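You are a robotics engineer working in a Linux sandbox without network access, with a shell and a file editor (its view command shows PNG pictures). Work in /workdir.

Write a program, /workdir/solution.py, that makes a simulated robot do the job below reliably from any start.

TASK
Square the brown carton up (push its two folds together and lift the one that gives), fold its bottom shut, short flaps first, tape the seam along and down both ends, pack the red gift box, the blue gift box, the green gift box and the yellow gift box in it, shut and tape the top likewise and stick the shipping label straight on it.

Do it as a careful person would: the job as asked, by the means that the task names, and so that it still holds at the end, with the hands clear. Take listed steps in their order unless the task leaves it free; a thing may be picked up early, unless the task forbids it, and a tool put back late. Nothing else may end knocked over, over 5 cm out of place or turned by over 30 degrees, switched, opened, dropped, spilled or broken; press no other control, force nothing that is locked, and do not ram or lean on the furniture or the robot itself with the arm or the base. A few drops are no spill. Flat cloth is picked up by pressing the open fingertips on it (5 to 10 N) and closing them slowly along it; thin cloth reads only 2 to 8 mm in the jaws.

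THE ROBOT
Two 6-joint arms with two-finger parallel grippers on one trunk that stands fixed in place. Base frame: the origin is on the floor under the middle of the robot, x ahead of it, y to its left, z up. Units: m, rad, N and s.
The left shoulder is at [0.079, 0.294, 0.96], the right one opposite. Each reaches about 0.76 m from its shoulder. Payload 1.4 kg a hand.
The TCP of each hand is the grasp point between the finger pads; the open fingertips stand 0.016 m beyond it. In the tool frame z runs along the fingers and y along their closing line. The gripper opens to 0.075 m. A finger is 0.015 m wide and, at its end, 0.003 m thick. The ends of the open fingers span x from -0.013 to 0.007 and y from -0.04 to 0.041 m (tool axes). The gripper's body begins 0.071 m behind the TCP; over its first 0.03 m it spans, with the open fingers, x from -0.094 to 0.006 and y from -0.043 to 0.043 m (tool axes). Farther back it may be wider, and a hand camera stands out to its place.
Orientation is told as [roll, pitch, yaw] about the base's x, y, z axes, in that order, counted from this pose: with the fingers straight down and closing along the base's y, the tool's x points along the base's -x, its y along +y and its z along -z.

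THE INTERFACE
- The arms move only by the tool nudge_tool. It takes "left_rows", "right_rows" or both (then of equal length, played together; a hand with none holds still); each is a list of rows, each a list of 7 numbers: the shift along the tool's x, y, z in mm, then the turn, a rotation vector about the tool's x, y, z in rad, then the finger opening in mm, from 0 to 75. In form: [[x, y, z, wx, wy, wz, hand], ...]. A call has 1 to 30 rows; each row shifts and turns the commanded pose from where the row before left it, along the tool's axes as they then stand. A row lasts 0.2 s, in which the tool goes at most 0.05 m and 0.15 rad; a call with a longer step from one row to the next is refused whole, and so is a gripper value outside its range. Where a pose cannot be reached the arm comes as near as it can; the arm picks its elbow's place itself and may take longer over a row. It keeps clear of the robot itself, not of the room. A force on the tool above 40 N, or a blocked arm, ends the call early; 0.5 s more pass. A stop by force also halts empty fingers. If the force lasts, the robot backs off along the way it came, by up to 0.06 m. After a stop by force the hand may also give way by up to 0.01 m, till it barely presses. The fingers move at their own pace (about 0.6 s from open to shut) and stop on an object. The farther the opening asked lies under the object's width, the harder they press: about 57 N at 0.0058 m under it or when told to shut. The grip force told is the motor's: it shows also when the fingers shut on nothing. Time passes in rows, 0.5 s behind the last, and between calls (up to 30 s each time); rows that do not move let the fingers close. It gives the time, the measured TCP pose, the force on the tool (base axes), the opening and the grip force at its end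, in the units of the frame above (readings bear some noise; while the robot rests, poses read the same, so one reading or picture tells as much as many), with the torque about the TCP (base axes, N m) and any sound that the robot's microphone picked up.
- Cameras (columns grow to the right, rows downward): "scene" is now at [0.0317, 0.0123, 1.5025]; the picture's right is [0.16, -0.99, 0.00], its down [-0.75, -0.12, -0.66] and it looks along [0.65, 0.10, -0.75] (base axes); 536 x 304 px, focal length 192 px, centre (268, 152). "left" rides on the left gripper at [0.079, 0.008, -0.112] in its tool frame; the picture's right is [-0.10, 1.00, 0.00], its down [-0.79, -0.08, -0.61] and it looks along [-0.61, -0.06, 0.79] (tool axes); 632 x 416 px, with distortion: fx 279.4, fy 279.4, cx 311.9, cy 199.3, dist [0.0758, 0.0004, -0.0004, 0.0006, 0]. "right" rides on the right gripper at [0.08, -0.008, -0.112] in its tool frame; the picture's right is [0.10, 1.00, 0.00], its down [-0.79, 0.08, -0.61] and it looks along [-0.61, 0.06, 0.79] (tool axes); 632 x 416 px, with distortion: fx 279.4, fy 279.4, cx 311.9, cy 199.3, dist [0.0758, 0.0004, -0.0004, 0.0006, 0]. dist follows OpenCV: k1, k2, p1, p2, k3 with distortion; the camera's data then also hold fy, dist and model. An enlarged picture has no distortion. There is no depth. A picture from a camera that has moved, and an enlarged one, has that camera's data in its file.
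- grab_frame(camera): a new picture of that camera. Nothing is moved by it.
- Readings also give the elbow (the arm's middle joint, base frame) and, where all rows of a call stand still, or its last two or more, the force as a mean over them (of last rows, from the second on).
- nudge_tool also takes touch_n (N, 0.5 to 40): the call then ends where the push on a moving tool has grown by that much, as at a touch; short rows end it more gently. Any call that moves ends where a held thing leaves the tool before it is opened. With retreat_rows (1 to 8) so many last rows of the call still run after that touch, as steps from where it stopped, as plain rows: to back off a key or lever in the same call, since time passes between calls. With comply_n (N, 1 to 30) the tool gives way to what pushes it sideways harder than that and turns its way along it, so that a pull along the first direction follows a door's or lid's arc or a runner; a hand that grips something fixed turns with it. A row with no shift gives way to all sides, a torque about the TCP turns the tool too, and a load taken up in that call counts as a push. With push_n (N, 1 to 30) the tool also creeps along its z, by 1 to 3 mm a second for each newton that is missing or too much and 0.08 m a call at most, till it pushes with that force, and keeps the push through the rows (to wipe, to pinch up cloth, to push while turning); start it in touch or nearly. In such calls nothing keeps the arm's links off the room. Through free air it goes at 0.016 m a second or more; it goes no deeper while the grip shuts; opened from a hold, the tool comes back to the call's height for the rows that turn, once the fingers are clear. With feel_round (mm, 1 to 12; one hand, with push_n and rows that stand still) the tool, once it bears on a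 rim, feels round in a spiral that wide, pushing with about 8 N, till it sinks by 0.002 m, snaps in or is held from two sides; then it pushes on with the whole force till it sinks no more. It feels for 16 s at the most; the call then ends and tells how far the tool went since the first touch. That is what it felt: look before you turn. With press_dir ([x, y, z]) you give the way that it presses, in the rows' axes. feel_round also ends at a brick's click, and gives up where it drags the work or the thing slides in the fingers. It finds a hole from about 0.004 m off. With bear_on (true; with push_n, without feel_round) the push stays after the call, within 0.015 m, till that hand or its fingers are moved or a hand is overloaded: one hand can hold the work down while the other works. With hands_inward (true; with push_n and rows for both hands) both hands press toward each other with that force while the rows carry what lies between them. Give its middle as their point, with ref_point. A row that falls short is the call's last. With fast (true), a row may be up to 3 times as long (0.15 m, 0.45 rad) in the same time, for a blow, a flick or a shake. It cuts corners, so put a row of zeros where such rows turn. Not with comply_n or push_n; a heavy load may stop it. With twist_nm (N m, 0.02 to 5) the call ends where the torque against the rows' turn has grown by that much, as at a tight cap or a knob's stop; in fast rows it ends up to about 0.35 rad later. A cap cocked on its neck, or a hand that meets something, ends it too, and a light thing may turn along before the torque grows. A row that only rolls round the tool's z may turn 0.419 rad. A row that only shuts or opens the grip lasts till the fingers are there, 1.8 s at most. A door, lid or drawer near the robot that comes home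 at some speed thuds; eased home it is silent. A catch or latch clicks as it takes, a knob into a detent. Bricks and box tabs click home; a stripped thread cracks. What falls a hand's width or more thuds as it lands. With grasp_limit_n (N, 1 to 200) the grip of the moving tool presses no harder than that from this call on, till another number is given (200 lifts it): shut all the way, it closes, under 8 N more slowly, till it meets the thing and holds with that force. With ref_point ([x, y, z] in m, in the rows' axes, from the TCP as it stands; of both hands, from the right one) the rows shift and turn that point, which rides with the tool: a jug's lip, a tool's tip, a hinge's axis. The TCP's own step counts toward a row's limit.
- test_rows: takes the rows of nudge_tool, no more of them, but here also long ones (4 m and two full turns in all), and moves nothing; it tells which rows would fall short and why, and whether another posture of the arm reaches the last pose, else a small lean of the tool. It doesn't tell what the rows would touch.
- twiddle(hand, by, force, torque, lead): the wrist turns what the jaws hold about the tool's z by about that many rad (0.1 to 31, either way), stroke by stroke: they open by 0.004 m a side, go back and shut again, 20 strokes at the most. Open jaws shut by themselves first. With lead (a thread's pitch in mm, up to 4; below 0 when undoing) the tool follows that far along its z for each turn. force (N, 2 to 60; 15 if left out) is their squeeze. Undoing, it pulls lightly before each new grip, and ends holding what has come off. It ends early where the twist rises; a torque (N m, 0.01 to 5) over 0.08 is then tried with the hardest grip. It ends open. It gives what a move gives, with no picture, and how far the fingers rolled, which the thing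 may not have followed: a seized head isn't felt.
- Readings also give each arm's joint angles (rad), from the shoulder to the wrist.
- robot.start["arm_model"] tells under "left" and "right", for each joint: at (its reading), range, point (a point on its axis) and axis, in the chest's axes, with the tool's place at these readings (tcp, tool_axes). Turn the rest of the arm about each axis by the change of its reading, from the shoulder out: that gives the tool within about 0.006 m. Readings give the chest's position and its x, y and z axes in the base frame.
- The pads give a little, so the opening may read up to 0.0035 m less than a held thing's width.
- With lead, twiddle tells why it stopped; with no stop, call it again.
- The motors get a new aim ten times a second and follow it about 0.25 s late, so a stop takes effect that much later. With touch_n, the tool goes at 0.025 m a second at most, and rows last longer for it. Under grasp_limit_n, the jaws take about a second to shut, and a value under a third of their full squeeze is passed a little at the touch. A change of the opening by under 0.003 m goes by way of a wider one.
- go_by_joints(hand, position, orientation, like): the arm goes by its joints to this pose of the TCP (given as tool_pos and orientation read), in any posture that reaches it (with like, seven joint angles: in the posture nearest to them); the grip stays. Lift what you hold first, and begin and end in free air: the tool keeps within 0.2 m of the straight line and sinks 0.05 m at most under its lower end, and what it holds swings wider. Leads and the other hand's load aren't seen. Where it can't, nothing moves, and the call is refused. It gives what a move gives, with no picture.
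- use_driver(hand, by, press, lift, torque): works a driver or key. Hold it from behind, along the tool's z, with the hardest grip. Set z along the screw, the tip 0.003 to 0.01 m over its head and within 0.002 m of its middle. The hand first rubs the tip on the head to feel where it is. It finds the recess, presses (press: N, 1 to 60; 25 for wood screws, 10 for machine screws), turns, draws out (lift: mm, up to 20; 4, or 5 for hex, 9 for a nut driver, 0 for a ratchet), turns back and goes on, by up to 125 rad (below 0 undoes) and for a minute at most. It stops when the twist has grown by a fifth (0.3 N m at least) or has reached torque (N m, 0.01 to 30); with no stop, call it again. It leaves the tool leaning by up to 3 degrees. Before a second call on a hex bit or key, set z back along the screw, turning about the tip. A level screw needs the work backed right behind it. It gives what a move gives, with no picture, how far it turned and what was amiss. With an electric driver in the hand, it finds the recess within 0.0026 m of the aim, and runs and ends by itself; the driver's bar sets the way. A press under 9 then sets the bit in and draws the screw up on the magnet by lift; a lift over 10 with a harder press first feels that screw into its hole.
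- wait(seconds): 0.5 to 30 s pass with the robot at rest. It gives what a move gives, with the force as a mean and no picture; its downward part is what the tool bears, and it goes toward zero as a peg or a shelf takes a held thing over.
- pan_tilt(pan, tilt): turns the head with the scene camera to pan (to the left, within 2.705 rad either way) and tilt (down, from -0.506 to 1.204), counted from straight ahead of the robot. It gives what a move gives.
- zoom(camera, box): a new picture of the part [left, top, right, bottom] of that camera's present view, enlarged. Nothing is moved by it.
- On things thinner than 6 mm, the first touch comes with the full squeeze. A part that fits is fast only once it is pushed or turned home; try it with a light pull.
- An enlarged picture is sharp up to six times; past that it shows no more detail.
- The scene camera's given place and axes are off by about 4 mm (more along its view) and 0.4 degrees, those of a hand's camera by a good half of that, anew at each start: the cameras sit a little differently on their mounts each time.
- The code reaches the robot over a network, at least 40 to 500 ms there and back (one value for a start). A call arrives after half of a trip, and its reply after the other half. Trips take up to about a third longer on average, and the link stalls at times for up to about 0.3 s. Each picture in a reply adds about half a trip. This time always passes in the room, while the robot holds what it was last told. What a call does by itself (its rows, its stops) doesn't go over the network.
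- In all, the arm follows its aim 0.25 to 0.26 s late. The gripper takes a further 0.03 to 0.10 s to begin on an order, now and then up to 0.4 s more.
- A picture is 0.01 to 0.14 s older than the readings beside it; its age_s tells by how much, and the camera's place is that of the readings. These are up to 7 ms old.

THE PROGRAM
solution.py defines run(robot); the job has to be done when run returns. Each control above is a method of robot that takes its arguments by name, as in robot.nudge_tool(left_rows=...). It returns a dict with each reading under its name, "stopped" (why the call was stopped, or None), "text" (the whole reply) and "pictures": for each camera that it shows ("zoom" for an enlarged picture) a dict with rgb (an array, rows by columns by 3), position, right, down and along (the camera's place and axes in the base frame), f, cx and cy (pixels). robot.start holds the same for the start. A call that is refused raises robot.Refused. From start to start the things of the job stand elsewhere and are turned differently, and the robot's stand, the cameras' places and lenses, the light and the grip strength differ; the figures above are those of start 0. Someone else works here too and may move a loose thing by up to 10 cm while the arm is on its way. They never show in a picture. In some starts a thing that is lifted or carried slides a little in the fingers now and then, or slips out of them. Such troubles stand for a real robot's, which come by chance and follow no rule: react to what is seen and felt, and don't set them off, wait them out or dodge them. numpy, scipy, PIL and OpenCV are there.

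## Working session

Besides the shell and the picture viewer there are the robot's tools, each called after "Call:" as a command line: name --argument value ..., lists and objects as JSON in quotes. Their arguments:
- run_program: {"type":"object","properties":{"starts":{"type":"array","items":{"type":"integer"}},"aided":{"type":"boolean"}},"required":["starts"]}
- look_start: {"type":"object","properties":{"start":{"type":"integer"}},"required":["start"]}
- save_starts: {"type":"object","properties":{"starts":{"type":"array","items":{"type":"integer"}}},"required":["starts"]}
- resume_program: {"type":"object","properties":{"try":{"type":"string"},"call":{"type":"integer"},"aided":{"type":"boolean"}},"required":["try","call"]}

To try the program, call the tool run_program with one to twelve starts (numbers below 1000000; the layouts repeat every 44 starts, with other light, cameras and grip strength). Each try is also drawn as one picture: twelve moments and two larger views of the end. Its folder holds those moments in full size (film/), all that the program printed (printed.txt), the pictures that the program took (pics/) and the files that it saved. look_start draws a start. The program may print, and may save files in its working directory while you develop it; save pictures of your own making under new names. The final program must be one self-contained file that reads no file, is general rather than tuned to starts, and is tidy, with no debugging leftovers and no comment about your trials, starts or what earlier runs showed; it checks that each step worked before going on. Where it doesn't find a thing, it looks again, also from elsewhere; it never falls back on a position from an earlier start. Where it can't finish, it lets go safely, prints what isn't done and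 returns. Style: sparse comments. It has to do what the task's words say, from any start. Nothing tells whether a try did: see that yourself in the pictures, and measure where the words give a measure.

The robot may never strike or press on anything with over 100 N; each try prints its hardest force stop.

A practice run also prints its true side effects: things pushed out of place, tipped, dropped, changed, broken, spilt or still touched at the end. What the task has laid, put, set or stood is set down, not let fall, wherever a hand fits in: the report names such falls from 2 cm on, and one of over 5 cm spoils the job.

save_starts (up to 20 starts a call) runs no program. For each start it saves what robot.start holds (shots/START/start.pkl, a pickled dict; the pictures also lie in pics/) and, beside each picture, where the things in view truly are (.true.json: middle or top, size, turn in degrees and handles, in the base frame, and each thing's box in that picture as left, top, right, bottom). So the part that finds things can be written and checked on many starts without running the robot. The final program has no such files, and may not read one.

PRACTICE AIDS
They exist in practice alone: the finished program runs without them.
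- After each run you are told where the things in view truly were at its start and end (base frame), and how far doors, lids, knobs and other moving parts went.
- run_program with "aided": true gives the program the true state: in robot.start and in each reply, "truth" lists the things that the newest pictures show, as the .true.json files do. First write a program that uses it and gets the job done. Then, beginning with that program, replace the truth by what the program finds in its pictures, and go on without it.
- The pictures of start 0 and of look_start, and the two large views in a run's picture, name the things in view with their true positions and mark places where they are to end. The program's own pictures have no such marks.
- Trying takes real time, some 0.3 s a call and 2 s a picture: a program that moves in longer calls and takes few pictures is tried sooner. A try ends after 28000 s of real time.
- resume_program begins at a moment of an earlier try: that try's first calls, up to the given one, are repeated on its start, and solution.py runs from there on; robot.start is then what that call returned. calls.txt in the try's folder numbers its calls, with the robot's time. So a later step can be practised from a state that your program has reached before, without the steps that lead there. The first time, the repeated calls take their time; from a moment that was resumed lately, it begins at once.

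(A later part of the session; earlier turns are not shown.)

```bash
cd /workdir && cat src/p5_job.py src/p6_gifts.py
```

```text
# ---------------------------------------------------------------- the bench

PARK = both(lambda s: pose([0.33, 0.36 * SIDE[s], 1.17], rot(Y, -60) @ DOWN))


class Bench(Body):
    """The robot with what it knows of the things on the table."""

    def __init__(self, robot):
        super().__init__(robot)
        self.eyes = Eyes(robot, self)
        self.flat = self.box = self.gun = self.label = self.place = None
        self.gifts, self.leaflet = {}, []
        self.upper, self.lower, self.corner = OPEN, OPEN, 90

    def carton(self):
        return [apply(self.flat, FLAT_BLOCK)] if self.box is None else list(apply(self.box, carton_parts(self.upper, self.lower)))

    def fittings(self):
        return [*apply(self.gun, GUN_BLOCKS), apply(self.label, FEEDER), *self.leaflet]

    def things(self, but=None):
        return self.fittings() + [apply(T, GIFT_BLOCK) for colour, T in self.gifts.items() if colour != but]

    def park(self, *sides):
        away = {s: PARK[s] for s in sides or [s for s, arm in self.arms.items() if not arm.push.any()] if apart(self.arms[s].goal, PARK[s])[0] > 0.03}
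        if away:
            self.hop(TABLE + (0.15 if self.box is None else 0.3), **away)

    def find(self, name, finder, colour, z, size, last=None):
        """Looks where a thing was, then at each patch of its colour, then again with the head turned."""
        found = None if last is None else finder(self.eyes.zoom(last[:3, 3], size))
        for pan in (0, 0.45, -0.45):
            if found is None:
                self.park()
                self.eyes.face(pan)
                spots = [p for p in (blob.mean(0) for blob in self.eyes.scene.blobs(colour, z)) if near_robot(p)]
                found = next((T for p in spots[:6] if (T := finder(self.eyes.zoom(p, size))) is not None), None)
                if pan:
                    self.eyes.face()
        if found is None:
            raise Trouble(f"the {name} is not to be seen")
        return found

    def find_flat(self):
        self.flat = self.find("carton", flat_in, "card", TABLE, 0.23, self.flat)
        return self.flat

    def find_gun(self):
        self.gun = self.find("tape gun", gun_in, "red", GUN_HEIGHT, 0.21, self.gun)

    def find_label(self):
        self.label = self.find("label", label_in, "paper", LABEL_HEIGHT, 0.1, self.label)

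    def find_gift(self, colour):
        finder = lambda view: gift_in(view, colour, where=lambda T: room(T[None, :3, 3], apply(self.gun, GUN_BLOCKS)) > 0.01)
        self.gifts[colour] = self.find(colour + " gift box", finder, "whole " + colour, TABLE + 0.016, 0.07, self.gifts.get(colour))
        return self.gifts[colour]

    def find_box(self, hands_free=True):
        look = lambda border: carton_in(self.eyes.zoom(np.concatenate(self.carton()), border), self.box, self.upper, self.lower)
        found = look(0.03) or look(0.13)
        if found is None and hands_free:
            found = self.find("carton", lambda view: carton_in(view, self.box, self.upper, self.lower), "card", self.box[2, 3], 0.27)
        if found is not None:
            self.box, self.corner, self.seen_flaps = found
        return found is not None

    def survey(self):
        self.find_flat()
        self.flat = self.eyes.calibrate_head(self.eyes.zoom(apply(self.flat, FLAT)), self.flat)
        for arm, other in ((self.left, self.right), (self.right, self.left)):
            if not any(self.calibrate(arm, other) for _ in range(3)):
                raise Trouble(f"the {arm.side} hand's camera does not agree with the head's")
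        self.find_gun()
        self.find_label()
        for colour in COLOURS:
            self.find_gift(colour)
        self.leaflet = leaflet_in(self.eyes.scene, self.things() + self.carton())
        self.front, self.wall = table_edges_in(self.eyes.scene, np.array([T[:3, 3] for T in self.gifts.values()]))
        self.choose_place()

    def calibrate(self, arm, other):
        flat, views = self.flat, []
        for T in viewpoints(arm, flat[:3, 3], arm_balls(other.side, other.at, 75)):
            self.swing(**{arm.side: T}, rest=2)
            views.append(self.eyes.look(arm.side))
        self.park(arm.side)
        return apart(flat, self.find_flat())[0] < 0.004 and self.eyes.calibrate_arm(arm, views, flat)

    def choose_place(self):
        area = np.concatenate([grid((-0.122, 0.122), (-0.185, 0.185), 0.03), grid((-0.03, 0.06), (-0.27, -0.185), 0.03)])

        def cost(T):
            free = min(room(apply(T, area), self.fittings()) - 0.025, room(apply(T, area), self.leaflet) - 0.05)
            return 1.5 * abs(T[0, 3] - 0.42) + abs(T[1, 3] + 0.07) + 10 * max(0, -free)

        self.place = min((level(x, y, TABLE, 0) for x in np.arange(0.37, 0.44, 0.01) for y in np.arange(-0.09, 0.1, 0.01)), key=cost)


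# ---------------------------------------------------------------- gift boxes

def hold_of(pitch, along=0.0, roll=0.0, flip=0):
    return pose(R=rot(Z, flip)) @ tip([along, 0, 0.003], rot(X, roll) @ rot(Y, pitch) @ DOWN)


# Pitch and place of the hold, and the berth along and across the carton, that leave room for the hand and its camera.
BERTHS = {"red": ((-20, -0.012), 0.063, 1), "blue": ((-20, -0.012), 0.063, -1),
          "green": ((5, 0.02), -0.032, 1), "yellow": ((5, 0.02), -0.032, -1)}
FINGER_ROOM = grid((-0.045, 0.045), (-0.06, 0.06), count=6)
CARRY = TABLE + 0.085


class Packer(Bench):
    def fits_hand(self, hand, colour, jaw=75):
        if self.left.margin(hand, shifted(hand, 0.05 * Z)) < 0.05:
            return False
        spheres = arm_balls("left", hand, jaw)
        return (min(spheres[:, 2] - spheres[:, 3]) > TABLE + 0.002 and max(spheres[:, 1] + spheres[:, 3]) < self.wall
                and room(spheres, self.things(colour) + self.carton()[1:]) > 0.002)

    def packing_hold(self, colour, T):
        holds = ((*BERTHS[colour][0], roll, flip) for roll in (0, -6, 6) for flip in (0, 180))
        return next((hold for hold in holds if self.fits_hand(T @ hold_of(*hold), colour)), None)

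    def ready(self, colour, T):
        return apply(T, GIFT_BLOCK)[:, 1].min() > self.place[1, 3] + 0.28 and self.packing_hold(colour, T) is not None

    def free_spots(self, colour):
        """Places at the left of the table where a gift box may wait, the outermost first."""
        xs = np.arange(max(0.28, self.front + 0.06), 0.55, 0.015)
        ys = np.arange(min(0.52, self.wall - 0.075), self.place[1, 3] + 0.31, -0.015)
        others = self.things(colour) + self.carton()
        fingers = np.concatenate([apply(T, FINGER_ROOM) for c, T in self.gifts.items() if c != colour])
        spots = sorted(itertools.product(xs, ys, (0, -30, -60, -90)), key=lambda s: -abs(s[0] - xs.mean()) - 0.7 * s[1] - s[2] / 2000)
        for x, y, yaw in spots:
            T = level(x, y, TABLE + GIFT[2] / 2, yaw)
            if (room(apply(T, FINGER_ROOM), others) > 0.008 and room(fingers, [apply(T, GIFT_BLOCK)]) > 0.004
                    and all(self.ready(colour, slid(T, d)) for d in ((0.008, 0.008, 0), (0, -0.008, 0)))):
                yield T

    def shifting_hold(self, colour, T, spot):
        holds = sorted(itertools.product(range(-40, 31, 10), (0, -0.018), (0, -8, 8), (0, 180)), key=lambda h: abs(h[0] + 8) - 1500 * h[1] + 4 * abs(h[2]))
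        return next((hold for hold in holds if self.fits_hand(T @ hold_of(*hold), colour) and self.fits_hand(spot @ hold_of(*hold[:2]), colour)), None)

    def travel_height(self):
        return TABLE + 0.12 if self.box is None else np.max(self.carton(), (0, 1))[2] + 0.06

    def pick(self, colour, choose):
        """Takes a gift box up with the hold that choose gives for it. Gives that hold, or None."""
        T, arm = self.gifts[colour], self.left
        if (hold := choose(T)) is None:
            return None
        self.hop(self.travel_height(), left=arm.eased(shifted(T @ hold_of(*hold), 0.07 * Z), 0.03), jaw=75, rest=2, grasp_limit_n=200)
        seen = gift_in(self.eyes.look("left"), colour, where=lambda other: apart(other, T)[0] < 0.06)
        seen = self.find_gift(colour) if seen is None else seen
        seen = self.gifts[colour] = level(*seen[:3, 3], yaw_of(T) + wrap(yaw_of(seen) - yaw_of(T), 180))
        hand = seen @ hold_of(*hold)
        if apart(seen, T)[0] > 0.018 or apart(seen, T)[1] > 8 or apart(arm.goal, hand)[0] > 0.1:
            return None
        self.move(left=shifted(hand, 0.03 * Z), speed=0.08, exact=True)
        self.settle("left")
        self.move(left=hand, speed=0.04, exact=True)
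        if not 48 < self.grip("left", 0, grasp_limit_n=35) < 62:
            self.grip("left", 75, grasp_limit_n=200)
        self.move(left=arm.eased(raised(hand, CARRY), 0.03), speed=0.08)
        return hold if self.holds_gift() else None

    def holds_gift(self):
        return 48 < self.left.width < 62

    def put(self, hand, jaw):
        self.move(left=hand, speed=0.04)
        self.move(left=shifted(hand, -0.002 * Z), speed=0.02, push={"left": -2 * Z}, rest=2)
        self.grip("left", jaw, grasp_limit_n=200)
        self.move(left=shifted(hand, 0.04 * Z), speed=0.06)

    def shift(self, colour):
        """Sets a gift box on a free spot. Tells whether there was a way to try."""
        for spot in itertools.islice(self.free_spots(colour), 0, 12, 4):
            if self.shifting_hold(colour, self.gifts[colour], spot):
                hold = self.pick(colour, lambda T: self.shifting_hold(colour, T, spot))
                if hold:
                    hand = spot @ hold_of(*hold[:2])
                    self.hop(CARRY if self.box is None else self.travel_height(), left=raised(hand, CARRY), speed=0.12)
                    if self.holds_gift():
                        self.put(hand, 75)
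                        self.gifts[colour] = spot
                self.park()
                self.find_gift(colour)
                return True
        return False

    def pull(self, colour):
        """Draws a gift box nearer with the fingers hooked over its far edge. Tells whether there was a way to try."""
        T, others = self.gifts[colour], self.things(colour) + self.carton()
        heading = deg(np.arctan2(T[1, 3] - 0.3, T[0, 3] - 0.06))
        twist = wrap(heading - yaw_of(T), 180)
        edge = max(apply(T, GIFT / 2 * [(1, 0, 1), (-1, 0, 1), (0, 1, 1), (0, -1, 1)]), key=lambda p: unit((p - T[:3, 3])[:2]) @ [cos(heading), sin(heading)])
        hooks = (pose(edge, rot(Z, heading) @ rot(Y, -lean)) @ tip([0.005 if spin else 0.01, 0, -0.016], rot(Z, spin) @ DOWN)
                 for lean in range(30, 71, 5) for spin in (0, -90, 90))
        hook = next((H for H in hooks if self.fits_hand(H, colour, 0) and self.left.margin(shifted(H, 0.012 * H[:3, 2])) > 0.03), None)
        for length, aside in itertools.product((0.14, 0.1, 0.07, 0.04), np.sign(twist) * vec(15, 0, 35, -20) if hook is not None else ()):
            way = [-s * length * vec(cos(heading + aside), sin(heading + aside), 0) for s in np.linspace(0.25, 1, 4)]
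            if self.left.margin(shifted(hook, way[-1])) > 0.03 and all(
                    room(apply(T, FINGER_ROOM * [0.9, 0.5, 1]) + d, others) > 0.008 and self.fits_hand(shifted(hook, d), colour, 0) for d in way):
                self.hop(self.travel_height(), left=shifted(hook, 0.03 * Z), jaw=0, exact=True)
                self.move(left=hook, speed=0.03, exact=True)
                self.move(left=[shifted(hook, d) for d in way], speed=0.04)
                self.gifts[colour] = shifted(T, way[-1])
                self.park()
                self.find_gift(colour)
                return True
        return False

    def clear_gifts(self):
        for _ in range(16):
            waiting = sorted((c for c in COLOURS if not self.ready(c, self.gifts[c])), key=lambda c: -self.gifts[c][1, 3])
            spare = sorted(set(COLOURS) - set(waiting), key=lambda c: self.gifts[c][1, 3])
            if not waiting or not (any(map(self.shift, waiting)) or any(map(self.pull, waiting)) or any(map(self.shift, spare))):
                return


    def stow(self, colour, hold):
        _, along, wall = BERTHS[colour]
        frame = level(*self.box[:2, 3], TABLE + 2 * BOARD + GIFT[2] / 2, wrap(yaw_of(self.box) + 90, 180) - 90)
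        hand = lambda share, up: frame @ pose([along, share * wall * 0.04, up], rot(X, share * wall * 12)) @ hold_of(*hold[:2])
        over, within = (self.left.eased(hand(0, up), 0.05) for up in (0.19, 0.12))
        self.left.bear(1.5)
        self.hop(self.travel_height(), left=over, speed=0.15, exact=True)
        self.move(left=[within, hand(0.3, 0.08)], speed=0.06)
        for share in (1, 1.12, 1.24):
            self.move(left=hand(share, 0.048), speed=0.04, exact=True)
            self.move(left=hand(share, 0.008), speed=0.03, exact=True)
            if self.left.miss[2] < 0.009:
                break
        self.left.bear()
        self.send({"left": [[0.0] * 6 + [jaw] for jaw in (50.0, 54.0, 58.0, 62.0)]})
        self.move(left=hand(share, 0.008) @ pose(-0.03 * Z), speed=0.04, jaw=62)
        self.move(left=[hand(0.3, 0.065), within, over], jaw=40)
        del self.gifts[colour]

    def pack(self, colour):
        self.park()
        self.find_box()
        self.find_gift(colour)
        hold = self.pick(colour, lambda T: self.packing_hold(colour, T))
        self.stow(colour, hold)
```

```bash
cd /workdir && cat src/p7_fold.py
```

```text
# ---------------------------------------------------------------- folding

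LYING, BOTTOM_UP, ON_END, UPRIGHT = TABLE + vec(0.0785, 0.121, 0.1135, 0.0475)


class Folder(Packer):
    def bring_flat(self):
        for _ in range(9):
            self.park()
            flat = self.find_flat()
            if apart(flat, self.place)[0] < 0.012 and apart(flat, self.place)[1] < 4:
                return
            shift, twist = (self.place - flat)[:2, 3], np.clip(-yaw_of(flat), -45, 45)

            def hand(side, s, up=0.0):
                frame = level(*(flat[:2, 3] + s * shift), TABLE + 0.011 + up, twist * (s ** 1.5 - 0.5))
                spot = apply(frame, 0.095 * SIDE[side] * Y)
                return self.arms[side].eased(resting(spot, rot(X, -20 * SIDE[side]) @ rot(Y, np.interp(spot[0], (0.33, 0.55), (0, -35))) @ DOWN))

            self.hop(TABLE + 0.15, **both(lambda side: hand(side, 0, 0.025)), jaw=0)
            self.move(**both(lambda side: hand(side, 0)), speed=0.04, push=both(lambda side: -2 * Z))
            self.rub(3, **both(lambda side: [hand(side, s) for s in np.linspace(0, 1, 3 + int(norm(shift) / 0.03 + abs(twist) / 15))[1:]]), speed=0.04)
            self.move(**both(lambda side: hand(side, 1, 0.03)), speed=0.06)
            self.flat = slid(flat, (*shift, twist))
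        raise Trouble("the flat carton does not slide to the work place")

    def raise_fold(self, force):
        """The left hand stands against one fold; the right pushes the other toward it and lifts it."""
        F, R = self.flat, self.flat[:3, :3]
        stop = lambda y, z: F @ tip([0, y, z], rot(X, -35) @ DOWN)
        lifter = lambda y, z: F @ tip([0, y, z], rot(X, 30) @ DOWN)
        felt = lambda: [apply(inv(F), arm.end) for arm in (self.left, self.right)]

        def lift(angles, speed):
            pushes = np.interp(angles, (7, 20, 40, 60, 80), (force, 0.74 * force, 9, 4, 0))
            self.move(left=self.left.goal, right=[lifter(fold + 0.148 * (1 - cos(a)), 0.001 + 0.135 * sin(a)) for a in angles], speed=speed,
                      push={"left": [R @ vec(0, -0.7 * f * cos(a), -12) for f, a in zip(pushes, angles)],
                            "right": [R @ rot(X, -a) @ vec(0, f, 1.5) for f, a in zip(pushes, angles)]})
            return norm(self.right.miss) < 0.035

        self.hop(TABLE + 0.15, left=stop(0.203, 0.025), right=lifter(-0.207, 0.025), jaw={"left": 0, "right": 11}, exact=True)
        self.move(left=stop(0.203, 0), right=lifter(-0.207, 0.002), speed=0.03, push=both(lambda side: -2 * Z), rest=1)
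        (_, _, left_z), (_, _, right_z) = felt()
        self.move(left=[stop(0.2, left_z + 0.003), stop(0.186, left_z + 0.002)], right=[lifter(y, right_z) for y in (-0.203, -0.194)],
                  speed=0.02, push={"left": [0 * Y, R @ -Y], "right": [0 * Y, R @ Y]}, rest=1)
        self.move(left=stop(felt()[0][1], left_z), push={"left": R @ vec(0, -2, -12)})
        self.move(left=self.left.goal, right=[lifter(-0.194, right_z)] * 5, rest=2,
                  push={"left": R @ vec(0, -4, -12), "right": [R @ vec(0, f, -1) for f in range(3, 8)]})
        fold = felt()[1][1]
        self.move(left=self.left.goal, right=[lifter(fold, right_z)] * 6,
                  push={"left": [R @ vec(0, -0.7 * f, -12) for f in np.linspace(9, force, 6)], "right": [R @ vec(0, f, -1) for f in np.linspace(9, force, 6)]})
        return norm(self.right.miss) < 0.025 and lift((7, 12, 20), 0.025) and lift((30, 40, 50, 60), 0.04) and lift((70, 80, 90), 0.05)

    def overbend(self):
        """Leans the walls over the other way, so that they spring back to square."""
        F, pivot = self.flat, vec(0, -0.037, 0.003)
        wall = lambda a, off=0.003: F @ tip(pivot + rot(X, -a) @ vec(0, -0.135, -off), rot(X, 30) @ DOWN)
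        top = lambda a, up=0.0: F @ tip(pivot + vec(0, 0.06, 0.004 + up) + rot(X, -a) @ vec(0, -0.147, 0), rot(X, -35) @ DOWN)
        self.move(left=[F @ tip([0, y, z], rot(X, -35) @ DOWN) for y, z in ((0.2, 0.025), (0.215, 0.06), (0.28, 0.11), (0.28, 0.19))])
        self.move(left=top(118, 0.045), right=[wall(a) for a in (100, 110, 116)])
        self.move(left=[top(118), top(125)], speed=0.04)
        self.move(right=F @ tip([0, -0.14, 0.14], rot(X, 30) @ DOWN))
        self.move(left=[top(135), top(142)], speed=0.04, rest=20)
        self.move(left=[top(a) for a in (135, 125, 115, 105)] + [top(105, 0.04)], speed=0.06)

    def square(self):
        for force in (21, 24, 26, 19, 26):
            self.bring_flat()
            if self.raise_fold(force):
                self.overbend()
                self.box = self.flat @ pose([0, 0.07, LYING - TABLE], axes(-X, Y))
                self.park()
                self.find_box()
                return
            self.move(**both(lambda side: shifted(self.arms[side].goal, vec(0, 0.01 * SIDE[side], 0.05))), speed=0.06)
        raise Trouble("the carton does not open")

    def roll(self, axis, yaw):
        """Holds the carton by two walls, tips it forward by a quarter turn and sets it down with this axis at the given yaw."""
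        B = self.box
        across = B[:3, axis] * np.sign(B[1, axis])
        start = level(*B[:3, 3], deg(np.arctan2(across[1], across[0])) - 90)
        corners = apply(inv(start), np.concatenate(self.carton()))
        end = level(*self.stand(), 0, yaw - 90)

        def frame(angle, up):
            T = blend(start, end, angle / 90) @ pose(R=rot(Y, angle))
            return shifted(T, (TABLE + up - apply(T, corners)[:, 2].min()) * Z)

        def hand(side, style, angle, up=0.0, out=0.003):
            (lean, swing), s = style, SIDE[side]
            d = rot(Y, -swing - max(0, angle - sweep)) @ -Z
            return frame(angle, up) @ tip(s * (HALF[axis] + BOARD + out) * Y, axes(sin(lean) * d - cos(lean) * s * Y, d))

        def hands(angles, **where):
            return both(lambda s: [hand(s, styles[s][1], a, **where) for a in angles])

        def carry(angles, up, force, **options):
            self.move(**hands(angles, up=up), push=both(lambda s: [-force * SIDE[s] * frame(a, 0)[:3, 1] for a in angles]), **options)

        def ease(side, style):
            poses = [hand(side, style, a) for a in (30, 60, sweep)] + [hand(side, style, a, out=o) for a in (0, 90) for o in (0, 0.03)]
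            return min(0.2, self.arms[side].margin(*poses)) - (style[0] - 35) / 400, style

        # Where the wrists cannot turn all the way, the carton turns the rest between the fingertips as it is set down.
        for sweep in (90, 84, 78, 72, 66):
            styles = both(lambda s: max(ease(s, style) for style in itertools.product((35, 42, 50, 58), range(30, 76, 5))))
            if min(styles.values())[0] > 0.05:
                break
        clear = lambda angle, up: both(lambda s: [self.arms[s].eased(T, 0.06) for u in up for T in hands([angle], up=u, out=0.04)[s]])
        self.swing(**clear(0, (0.09, 0) if self.left.goal[2, 3] > 1 else (0,)), jaw=55)
        self.move(**hands([0]), speed=0.04)
        carry([0], 0, 12, rest=2)
        carry(np.linspace(0, sweep, 10), 0.018, 12, speed=0.08, spin=22)
        carry([sweep], 0, 8, speed=0.03)
        carry([90], -0.004, 4, speed=0.03, rest=2)
        self.move(**hands([90]), rest=1)
        self.move(**clear(90, (0,)), speed=0.05)
        self.box = frame(90, 0) @ inv(start) @ B
        self.box[:3, :3] = end[:3, :3] @ np.round(end[:3, :3].T @ self.box[:3, :3])
        self.find_box()

    def stand(self):
        return np.minimum(self.place[:2, 3] + [0, 0.05], [1, 0.04])

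    def turn_bottom_up(self):
        self.roll(0, 90)

    def turn_over(self):
        self.roll(1, 95)
        self.roll(1, 105)
        self.box, self.upper, self.lower = self.box @ pose(R=rot(Y, 180)), OPEN, SHUT
        self.park()
        self.find_box()

    def turn_across(self):
        """Turns the open carton by one long flap until its seam runs from left to right."""
        hold = tip([0, HALF[1] + BOARD / 2, HINGE[1] + FLAP - 0.024], rot(Y, -38) @ DOWN)
        start, goal = self.box, level(np.clip(self.front + 0.06, 0.38, 0.41), 0.055, UPRIGHT, 90)
        self.swing(right=shifted(start @ hold, 0.06 * Z), jaw=45, exact=True)
        self.move(right=start @ hold, speed=0.05, exact=True)
        self.grip("right", 0)
        self.move(right=[blend(start, goal, s) @ hold for s in np.linspace(0, 1, 9)[1:]], speed=0.06, spin=20, exact=True)
        self.grip("right", 45)
        self.move(right=shifted(goal @ hold, 0.06 * Z))
        self.box = goal
        self.park()
        self.find_box()

    def crease_short_flaps(self, most):
        B = slid(self.box, (0, 0, -90))

        def hands(angles, off=0.006):
            return both(lambda s: [self.arms[s].eased(B @ tip(
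                vec(0, SIDE[s] * 0.1118, HINGE[0]) + rot(X, SIDE[s] * a) @ vec(0, SIDE[s] * off, 0.055),
                axes(rot(X, -SIDE[s] * np.interp(a, (0, 60, 135), (50, 40, 20))) @ -Z, SIDE[s] * Y)), 0.03) for a in angles])

        self.swing(**hands([0], 0.06), jaw=0)
        self.move(**hands([0], 0.02), speed=0.08)
        self.move(**hands([0, 15, 30, 45]), speed=0.04)
        self.move(**hands(np.linspace(60, most, 7)), speed=0.05, rest=40)
        self.move(**hands([125, 100, 75, 55]), speed=0.08)
        self.upper = vec(80, 0, 80, 0)

    def wedge(self, z):
        return self.left.eased(self.box @ tip([0, 0.048, z], rot(X, -12) @ axes(-Z, Y)), 0.03)

    def turn_for_taping(self):
        """Wedges the left fingers between the short flaps, which holds both down, and turns the carton by them."""
        self.move(**both(lambda s: self.arms[s].eased(shifted(self.arms[s].goal, vec(0, 0.08 * SIDE[s], 0.06)))))
        self.park("right")
        self.find_box()
        self.swing(left=self.wedge(0.14), jaw=45)
        self.move(left=self.wedge(0.052), speed=0.06, exact=True)
        self.grip("left", 66)
        self.move(left=self.wedge(0.028), speed=0.02, rest=1)
        self.move(left=self.wedge(0.028), jaw=min(self.left.width + 0.8, 62.8), push={"left": -4 * Z}, rest=4)
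        goal = level(0.4, -0.01, BOTTOM_UP, 17) if self.box[2, 3] > LYING else level(0.41, 0, UPRIGHT, 21)
        self.upper = vec(90, 0, 90, 0)
        for _ in range(3):
            if apart(self.box, goal)[0] > 0.007 or apart(self.box, goal)[1] > 2:
                hold = inv(self.box) @ self.left.goal
                self.move(left=[blend(self.box, goal, s) @ hold for s in np.linspace(0, 1, 8)[1:]], speed=0.06, spin=20, push={"left": -3 * Z}, exact=True)
                self.box = goal
                self.find_box(hands_free=False)

    def on_flap(self, side, inward, up, tilt=45, along=0.0):
        s = SIDE[side]
        return self.arms[side].eased(self.box @ tip([along, s * (0.0767 - inward), HINGE[1] + up], rot(X, -s * tilt) @ rot(Y, 14 * s - 18) @ DOWN))

    def on_edge(self, side, angle, up=0.0):
        return self.on_flap(side, FLAP * sin(angle) + 0.014, FLAP * cos(angle) + up, 60, -0.03 * (side == "left"))

    def fold_long_flap(self, side, angles, rest=0):
        """Leads a long flap over by pressing on its edge, which also keeps the carton from sliding."""
        def push(angle):
            down = min(9.0, 4 / max(sin(angle), 0.01))
            return self.box[:3, :3] @ vec(0, -SIDE[side] * (4 - down * sin(angle)) / cos(angle), -down)

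        if angles[0] == 0:
            self.move(**{side: self.on_edge(side, 0, 0.018)})
            self.move(**{side: self.on_edge(side, 0)}, speed=0.03, push={side: -9 * Z})
        self.move(**{side: [self.on_edge(side, a) for a in angles[1:]]}, speed=0.03, push={side: [push(a) for a in angles[1:]]}, rest=rest)
        if self.arms[side].miss[2] > 0.017:
            raise Trouble("a long flap does not fold")

    def straddle(self, up):
        return self.left.eased(self.box @ resting([-0.005, 0, HINGE[1] + 0.002 + up], rot(Z, -45) @ rot(Y, -50) @ DOWN))

    def fold_long_flaps(self):
        self.swing(right=self.on_flap("right", -0.04, 0.1, 60), jaw=0)
        self.fold_long_flap("right", (0, 10, 20, 30, 40, 48))
        self.grip("left", 50)
        self.move(left=[shifted(self.left.goal, 0.05 * Z), self.wedge(0.145)])
        self.swing(left=[self.on_flap("left", -0.04, 0.115), self.on_flap("left", -0.04, 0.1, 60, -0.03)], jaw=0)
        self.fold_long_flap("right", (48, 60, 70, 80, 88), rest=20)
        self.move(right=[self.on_edge("right", 65), self.on_edge("right", 45, 0.015), self.on_flap("right", 0.04, 0.06, along=0.055)], speed=0.08)
        self.move(right=[self.on_flap("right", *at, along=0.055) for at in ((0.037, 0.03), (0.043, 0.005))], speed=0.04, push={"right": [-2 * Z, -7 * Z]})
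        self.upper = vec(90, 0, 90, 90)
        self.find_box(hands_free=False)
        self.fold_long_flap("left", (0, 10, 20, 30, 40, 50, 60, 70, 80, 86), rest=20)
        self.move(left=[self.on_edge("left", 65), self.on_edge("left", 45, 0.015)], speed=0.08)
        self.swing(left=self.straddle(0.07), jaw=75)
        self.move(left=self.straddle(0), speed=0.04, push={"left": -10 * Z}, rest=2)
        self.swing(right=[self.on_flap("right", 0, 0.06), self.on_flap("right", -0.1, 0.06)])
        self.upper = SHUT
        self.park("right")
        self.find_box(hands_free=False)
```

```bash
cd /workdir && cat src/p8_tape.py src/p8z_label.py src/p9_job.py dev/debug.py dev/x6.py dev/mk.sh dev/n.sh
```

```text
# ---------------------------------------------------------------- taping

GRASP = vec(-0.04, -0.018, 0)
END = HALF[0] + BOARD
ROLLER_RADIUS = 0.0125


class Taper(Folder):
    def hold_gun(self, hold):
        self.hold = hold
        self.right.bear(3.8, apply(inv(hold), 0.015 * X), apply(inv(hold), ROLLER))

    def holds_gun(self):
        return 15 < self.right.width < 32

    def take_gun(self):
        arm = self.right
        self.find_gun()
        holds = [tip(GRASP - 0.02 * Z, rot(Y, -lean) @ DOWN) for lean in (22, 17, 12, 7)]
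        hold = next((H for H in holds if arm.margin(self.gun @ H) > 0.03), holds[-1])
        hand = self.gun @ hold
        self.swing(right=shifted(hand, 0.08 * Z), jaw=60, exact=True, grasp_limit_n=200)
        self.move(right=hand, speed=0.05, exact=True)
        self.settle("right")
        self.grip("right", 0)
        self.hold_gun(hold)
        self.move(right=shifted(hand, 0.1 * Z), speed=0.06)

    def gun_aloft(self):
        return shifted(self.gun @ self.hold, vec(0.42, -0.38, TABLE + 0.26) - self.gun[:3, 3])

    def put_gun_back(self):
        hand = self.gun @ self.hold
        self.swing(right=[self.gun_aloft(), shifted(hand, 0.1 * Z)], speed=0.15)
        self.move(right=shifted(hand, 0.015 * Z), speed=0.06, exact=True)
        self.move(right=hand, speed=0.02)
        self.right.bear()
        self.move(right=hand, push={"right": -1 * Z}, rest=3)
        self.grip("right", 60)
        self.move(right=shifted(hand, 0.08 * Z), speed=0.06)

    def see_gun(self):
        """Takes from one picture how the gun sits in the hand and where the carton stands."""
        T = self.right.at @ inv(self.hold)
        view = self.eyes.zoom(np.concatenate([*apply(T, GUN_BLOCKS), *self.carton()]), 0.015)
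        view.hidden |= cv2.dilate(view.cover(apply(T, GUN_BLOCKS)), None, iterations=8)
        found = carton_in(view, self.box, self.upper, self.lower)
        if found is not None:
            self.box = found[0]
        view.hidden = view.blank()
        view.hide(arm_balls("left", self.left.at, self.left.width))
        seen = held_gun_in(view, T, GRASP)
        if seen is not None:
            self.hold_gun(inv(seen) @ self.right.at)
        return seen is not None, found is not None

    def seam(self):
        """The middle of the shut flaps, with x toward the robot."""
        return level(*apply(self.box, (HINGE[1] + BOARD / 2) * Z), yaw_of(self.box) + 180)

    def gun_pose(self, u, w, pitch, skew=0):
        return self.seam() @ pose([u, 0, w] + self.felt, rot(Z, skew) @ axes(Y, vec(-cos(pitch), 0, -sin(pitch)))) @ pose(-ROLLER)

    def gun_fits(self, gun):
        hand = gun @ self.hold
        return (self.right.margin(hand) > 0.08 and room(arm_balls("right", hand, 22)[:-15], TRUNK + [RIGHT_SHOULDER]) > 0.01
                and room(apply(gun, np.linspace(HANDLE[:4], HANDLE[4:], 5).reshape(-1, 3)), TRUNK) > 0.012)

    def gun_at(self, u, w, pitch):
        """The hand's pose that puts the roller so far along the seam and so high, with the pitch as near as the arm allows."""
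        changes = sorted(itertools.product(range(-20, 21, 2), range(-6, 7, 2)), key=lambda c: c[0] ** 2 + 3 * c[1] ** 2)
        guns = (self.gun_pose(u, w, pitch + more, skew) for more, skew in changes)
        return next(filter(self.gun_fits, guns), self.gun_pose(u, w, pitch)) @ self.hold

    def run_roller(self, slope, press, stations):
        """Presses the roller along a face of the carton, mending its way at each station. Gives how often the tape was heard to rip."""
        arm, R, self.heard = self.right, self.seam()[:3, :3], ""
        along, _, out = rot(Y, slope).T
        for u, w, pitch in stations:
            arm.goal = arm.at
            self.move(right=self.gun_at(u + ROLLER_RADIUS * out[0], w + ROLLER_RADIUS * out[2], pitch), speed=0.02, spin=12, rest=1,
                      push={"right": R @ (self.drag[0] * along + self.drag[1] * Y - press * out)})
            miss = arm.miss @ R
            self.drag = np.clip(self.drag - vec(50 * miss @ along, 35 * miss[1]), -2.5, 2.5)
            self.felt = np.clip(self.felt + 0.7 * (miss @ out) * out, [-0.025, 0, -0.012], [0.025, 0, 0.012])
            if "snap" in self.heard:
                break
        return self.heard.count("rip")

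    def fly_roller(self, *stations):
        self.right.goal, self.drag = self.right.at, np.zeros(2)
        self.move(right=[self.right.goal] + [self.gun_at(*station) for station in stations], speed=0.04, spin=20, exact=True)

    def bear_down(self, force, along=0.0):
        self.move(left=self.left.goal, push={"left": self.seam()[:3, :3] @ vec(along, 0, -force)})

    def tape_far_end(self):
        self.fly_roller((-0.15, 0.02, 62), (-0.14, -0.046, 76))
        self.bear_down(13, -2.5)
        rips = self.run_roller(-90, 5.5, [(-END, w, 76) for w in (-0.048, -0.044, -0.037, -0.029, -0.02, -0.011)])
        on_wall = self.right.at
        self.bear_down(10)
        self.fly_roller((-0.135, -0.005, 72), (-0.135, 0.025, 66))
        self.see_gun()
        self.felt[0] = np.clip(apply(inv(self.seam()) @ on_wall, self.right.push_at)[0] + END + ROLLER_RADIUS - 0.006, -0.008, 0.008)
        return rips

    def tape_top(self):
        stations = lambda *places: [(u, 0, np.interp(u, (-0.1, 0, 0.1), (64, 48, 40))) for u in places]
        behind = lambda up, out=0.0: self.left.eased(self.box @ resting([0.06, 0.01 + out, HINGE[1] + 0.002 + up], rot(X, -40) @ axes(-Z, Y)))
        self.fly_roller((-0.097, 0.025, 64))
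        rips = self.run_roller(0, 6.5, stations(-0.097, -0.085))
        self.move(left=[self.straddle(0.01), shifted(self.straddle(0.03), vec(-0.02, 0.02, 0))], speed=0.05)
        self.swing(left=[shifted(self.straddle(0.04), vec(-0.05, 0.14, 0)), behind(0.04, 0.13)], jaw=40)
        self.see_gun()
        self.felt[0] = 0
        rips += self.run_roller(0, 6.5, stations(*np.linspace(-0.068, 0.04, 7)))
        self.move(left=behind(0.02))
        self.move(left=behind(0), push={"left": -8 * Z}, speed=0.04)
        self.see_gun()
        return rips + self.run_roller(0, 6.5, stations(0.058, 0.075, 0.09, 0.103))

    def tape_near_end(self):
        self.fly_roller((0.11, 0.02, 38), (0.135, 0.012, 38), (0.135, -0.008, 38))
        self.bear_down(13, 2)
        rips = self.run_roller(90, 5.5, [(END, w, 38) for w in np.linspace(-0.006, -0.05, 6)])
        for pitch in range(46, 67, 4):
            if "snap" not in self.heard:
                self.run_roller(90, 5, [(END, -0.05, pitch)])
        cut = "snap" in self.heard
        self.bear_down(12)
        self.fly_roller((0.15, -0.045, 52), (0.15, 0.04, 42))
        return rips, cut

    def tape_seam(self):
        self.felt = vec(0, 0, 0.008)
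        self.take_gun()
        self.swing(right=[self.gun_aloft(), self.gun_at(-0.15, 0.04, 55)], speed=0.15, exact=True)
        self.see_gun()
        print(self.tape_far_end(), self.tape_top(), self.tape_near_end())
        self.move(left=shifted(self.left.goal, 0.04 * Z), speed=0.05)
        self.park("left")
        self.move(right=self.gun_at(0, 0.08, 40))
        self.put_gun_back()
        self.park()
        self.find_box()


# ---------------------------------------------------------------- the label

PINCH = vec(-0.042, 0, 0)


def pinch(T, tilt, back=0.0, up=0.0):
    return T @ tip(PINCH + [-back, 0, up], rot(Y, tilt) @ axes(X, -Y))


class Labeller(Taper):
    def take_label(self):
        self.find_label()
        T = self.label
        self.hop(TABLE + 0.21, right=pinch(T, 18, 0.05, 0.01), jaw=40, exact=True)
        self.move(right=pinch(T, 18, 0, 0.005), speed=0.03, exact=True)
        self.grip("right", 0)
        self.move(right=[pinch(T, 18, 0.03, 0.02), pinch(T, 20, 0.06, 0.09)], speed=0.03)

    def label_place(self):
        return self.box @ pose([0, -0.031, HINGE[1] + BOARD / 2])

    def stick_label(self):
        self.find_box()
        self.take_label()
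        T = self.label_place()
        finger = lambda x, y, up=0.0: T @ resting([x, y, up], rot(X, -35) @ axes(-Z, Y))
        self.hop(TABLE + 0.2, right=pinch(T, 22, -0.015, 0.085), speed=0.12, exact=True)
        self.spy("hover")
        self.move(right=pinch(T, 22, -0.015, 0.052), speed=0.03)
        self.spy("touch")
        self.move(right=[pinch(T, 27, -0.007, 0.033), pinch(T, 32, -0.003, 0.016)], speed=0.02, exact=True)
        self.spy("laid")
        self.hop(TABLE + 0.2, left=finger(0.045, 0, 0.02), jaw=0)
        self.move(left=finger(0.045, 0), speed=0.03, push={"left": -4 * Z}, rest=2)
        self.spy("pressed")
        self.move(left=finger(0.005, 0), speed=0.03, push={"left": -4 * Z}, rest=2)
        self.grip("right", 12)
        self.spy("opened")
        self.move(right=pinch(T, 32, 0.03, 0.02), speed=0.015)
        self.spy("out")
        self.move(right=pinch(T, 40, 0.04, 0.08))
        self.park("right")
        self.move(left=finger(-0.055, 0), speed=0.03, push={"left": -4 * Z}, rest=2)
        self.move(left=finger(-0.055, 0, 0.03))
        self.park("left")
        self.spy("one")
        self.hop(TABLE + 0.2, left=finger(0.045, 0, 0.02), jaw=0)
        for y in (0.026, -0.026):
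            self.move(left=[finger(0.05, y, 0.02), finger(0.05, y), finger(-0.055, y), finger(-0.055, y, 0.02)], speed=0.04, push={"left": [0 * Z, -4 * Z, -4 * Z, 0 * Z]})
        self.park("left")
        self.spy("done")


class Job(Labeller):
    def steps(self):
        return [("survey", self.survey), ("clear", self.clear_gifts), ("square", self.square), ("roll", self.turn_bottom_up),
                ("short", lambda: self.crease_short_flaps(148)), ("wedge", self.turn_for_taping), ("long", self.fold_long_flaps),
                ("tape", self.tape_seam), ("over", self.turn_over), ("across", self.turn_across),
                *((colour, lambda colour=colour: self.pack(colour)) for colour in COLOURS),
                ("short2", lambda: (self.park(), self.find_box(), self.crease_short_flaps(130))), ("wedge2", self.turn_for_taping), ("long2", self.fold_long_flaps),
                ("tape2", self.tape_seam), ("label", self.stick_label)]


# ================================================================ development only
import pickle, os, inspect, copy, time as _time
np.set_printoptions(precision=4, suppress=True, linewidth=170)
def note(*a):
    with open('notes.txt', 'a') as f: print(*a, file=f)
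def dump(name, o):
    with open(name, 'ab') as f: pickle.dump(o, f)
def fm(v, k=1000): return '(' + ' '.join(f'{x * k:.0f}' for x in v) + ')'
def caller():
    skip = {'hop', 'rub', 'carry', 'lift', 'send', 'move', 'swing', 'settle', 'grip', 'caller', 'call', '_send', '_view', 'look', 'zoom', 'view', '<lambda>', '<dictcomp>', 'both'}
    f = inspect.currentframe()
    while f.f_code.co_name in skip: f = f.f_back
    return f'{f.f_code.co_name}:{f.f_lineno}'
def true_box(truth):
    T = {t['name'].replace('brown carton', '').strip(): t for t in truth}
    W = dict(left=vec(-.1118, 0, 0), right=vec(.1118, 0, 0), front=vec(0, .0767, 0), back=vec(0, -.0767, 0))
    P, Q = [], []
    for n, w in W.items():
        k = '' if n == 'front' else n + ' wall'
        if k in T: P.append(w); Q.append(T[k]['centre'])
        for e, s in (('top', 1), ('bottom', -1)):
            if f'{n} {e} flap' in T: P.append(w + s * Z * (.042 if w[0] else .0455)); Q.append(T[f'{n} {e} flap']['pivot'])
    if len(P) < 3: return None
    P, Q = np.array(P), np.array(Q)
    if np.linalg.svd(P - P.mean(0))[1][1] < .01: return None
    R = Rotation.align_vectors(Q - Q.mean(0), P - P.mean(0))[0].as_matrix()
    return pose(Q.mean(0) - R @ P.mean(0), R)
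def brief(truth):
    B = true_box(truth); T = {t['name'].replace('brown carton ', ''): t for t in truth}
    o = '' if B is None else f'B{fm(B[:3, 3])} y{wrap(yaw_of(B) - 30, 180) + 30 if abs(B[2, 0]) < .7 else wrap(deg(np.arctan2(B[1, 2], B[0, 2])), 180):.0f} t{deg(np.arccos(np.clip(B[2, 2], -1, 1))):.0f}'
    w = [T[k]['now'] for k in ('left wall', 'right wall') if k in T]
    if w: o += f' w{w[0]:.0f}'
    for e in ('bottom', 'top'):
        a = [T.get(f'{n} {e} flap') for n in ('left', 'right', 'front', 'back')]
        if any(t and abs(t['now']) > 2 for t in a): o += f' {e[0]}[' + ' '.join(f"{t['now']:.0f}" if t else '-' for t in a) + ']'
    return o
class Spy:
    def __init__(s, robot):
        s._r = robot; s.start = robot.start; s.Refused = robot.Refused; s.last = robot.start; s.calls = 0; s.time = robot.start.get('time', 0)
    def __getattr__(s, n):
        def call(**k):
            r = getattr(s._r, n)(**k); s.calls += 1; s.last = r; s.time = r.get('time', s.time)
            for l in r['text'].split('\n') if n in ('nudge_tool', 'wait') else ():
                if l and not l.startswith(('time', 'left_', 'right_', 'chest', 'head', 'left joints allow', 'right joints allow', 'stops so far', 'heard')): note('   >', l[:200])
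            return r
        return call
    truth = property(lambda s: {t['name']: t for t in s.last.get('truth', [])})
SPY = None
def spy(robot):
    global SPY
    SPY = Spy(robot); return SPY
class _P(pickle.Pickler):
    def persistent_id(s, o):
        if o is SPY: return 'SPY'
        if isinstance(o, type) and globals().get(o.__name__) is o and o.__name__ != 'Rotation': return o.__name__
class _U(pickle.Unpickler):
    def persistent_load(s, n): return globals()[n]
def save_state(job, k):
    r = SPY.wait(seconds=0.5)
    with open(f"state_{r['time']:.2f}_{r['left_tool_pos'][0]:.3f}.pkl", 'wb') as f: _P(f).dump((k, SPY.calls, job))
def load_state(start):
    import glob
    f = sorted(glob.glob(f"/workdir/runs/*/state_*.pkl"), key=lambda f: (round(abs(float(f[:-4].split('_')[-2]) - start['time']) + 50 * abs(float(f[:-4].split('_')[-1]) - start['left_tool_pos'][0]), 2), -os.path.getmtime(f)))[0]
    k, SPY.calls, job = _U(open(f, 'rb')).load(); note('resumed', f, start['time'])
    return k, job
def run(robot, upto=99):
    robot = spy(robot)
    first, job = load_state(robot.start) if robot.start['time'] > 1 else (0, Job(robot))
    first = FIRST or first
    for k, (name, step) in list(enumerate(job.steps()))[first:UPTO]:
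        if k > first: save_state(job, k)
        note(f'== {k} {name} @{SPY.calls} {SPY.time:.0f}s')
        try: step()
        except Exception as e:
            import traceback
            note('FAILED', name, repr(e), '' if isinstance(e, Trouble) else traceback.format_exc()); print('FAILED', name, e)
            job.eyes.zoom(vec(.43, 0, .8), .25); return
    if UPTO > first: save_state(job, min(UPTO, len(job.steps())))
    note(f'== end @{SPY.calls} {SPY.time:.0f}s'); after(job)
UPTO, FIRST = 99, 0
def after(job): pass
def _patch():
    send, view = Body.send, Eyes.view
    def _send(self, rows, **o):
        ok = send(self, rows, **o); out = []
        for s in rows:
            a = self.arms[s]
            out.append(f"{s[0]}{fm(a.end)} e{fm(a.end - apply(a.goal, a.push_at))} F{fm(a.force, 1)} w{a.width:.0f}")
        t = SPY.last.get('truth', []); c = caller()
        if self.right.weight > 3 and 'right' in rows and 'roller' in c:
            G = inv(self.seam()) @ self.right.at @ inv(self.hold); g, s = true_gun(t), true_seam(t)
            out = [f"{fm(apply(G, ROLLER))} p{deg(np.arctan2(-G[2, 0], -G[0, 0])):.0f} d{fm(self.drag, 10)} T" + (fm(apply(inv(s) @ g, ROLLER)) if g is not None and s is not None else '')]
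        if c.startswith('stow') and (B := true_box(t)) is not None:
            F = level(*B[:2, 3], .763, wrap(yaw_of(B) + 90, 180) - 90)
            out += [k['name'][0] + fm(apply(inv(F), k['centre'])) + f"t{k['tilt']}" for k in t if k['name'].endswith('gift box') and not k['name'].startswith('goal') and norm((k['centre'] - B[:3, 3])[:2]) < .13]
        h = [l[7:] for l in SPY.last['text'].split('\n') if l.startswith('heard')]
        note(f' #{SPY.calls} {c}', ' '.join(out), brief(t), *h)
        dump('moves.pkl', dict(call=SPY.calls, time=SPY.time, by=caller(), arms={s: dict(a.__dict__) for s, a in self.arms.items()}, truth=SPY.last.get('truth', []), rows=rows))
        return ok
    def _view(self, picture, camera):
        v = view(self, picture, camera)
        dump('views.pkl', dict(call=SPY.calls, by=caller(), camera=camera, picture=picture, white=self.white[camera], T=v.T, hidden=np.packbits(v.hidden), arms={s: dict(a.__dict__) for s, a in self.body.arms.items()}, truth=SPY.last.get('truth', [])))
        return v
    Body.send, Eyes.view = _send, _view
_patch()
def after(job): job.eyes.look('left')
_fb=Bench.find_box
def fb(s,*a,**k):
    ok=_fb(s,*a,**k); T=true_box(SPY.last.get('truth',[]))
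    note('   box',ok,fm(s.box[:3,3]),f'{yaw_of(s.box):.0f} c{s.corner:.0f}',fm(s.seen_flaps,1) if ok else '','|',brief(SPY.last.get('truth',[]))); return ok
Bench.find_box=fb
_f=Bench.find
def ff(s,name,*a,**k):
    T=_f(s,name,*a,**k)
    if isinstance(T,np.ndarray): note('   found',name,fm(T[:3,3]),f'{yaw_of(T):.0f}')
    return T
Bench.find=ff
def true_gun(truth):
    g={t['name']:t for t in truth}.get('red tape gun')
    if g:
        c=np.array(g['centre']); z=vec(sin(g['yaw'])*sin(g['tilt']),-cos(g['yaw'])*sin(g['tilt']),cos(g['tilt']))
        d=c-g['handles'][0]; up=deg(np.arcsin(d[2]/norm(d)))-10.8*sin(g['tilt']); x=vec(cos(g['yaw'])*cos(up),sin(g['yaw'])*cos(up),sin(up))
        side=unit(np.cross(x,Z)); k=np.clip(cos(g['tilt'])/cos(up),-1,1)
        return pose(c,axes(side*np.sqrt(1-k*k)+np.cross(side,x)*k,x))
def true_seam(truth):
    B=true_box(truth)
    return None if B is None else level(*B[:2,3],B[2,3]+.04725,wrap(yaw_of(B)-30,180)+210)
def _lab(job,tag):
    job.eyes.look('right'); l=SPY.truth.get('shipping label'); job.eyes.zoom(job.label_place()[:3,3],.08); l=SPY.truth.get('shipping label',l); S=true_seam(SPY.last.get('truth',[]))
    if l and S is not None: note('  ##',tag,fm(apply(inv(S),l['centre'])),'yaw',round(wrap(l['yaw']+90-yaw_of(S),180)),l['tilt'],l['foot_top_z'])
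Job.spy=_lab
FIRST=18
def after(job): pass
#!/bin/bash
# mk.sh extra files...: builds solution.py
cd /workdir; cat src/p*.py dev/debug.py "$@" > solution.py
# n.sh from-pattern [to-pattern] [run]
cd /workdir; R=$(ls -d runs/${3:-*}* | tail -1); sed -n "/${1:-.}/,/${2:-NEVER}/p" $R/notes.txt | grep -v "${X:-NEVER}" | sed 's/ t\[[-0-9 ]*\]\($\| [a-z]\)/&/; s/t180 //; s/run_roller/run/; s/fly_roller/fly/' | cut -c1-${W:-170}
```

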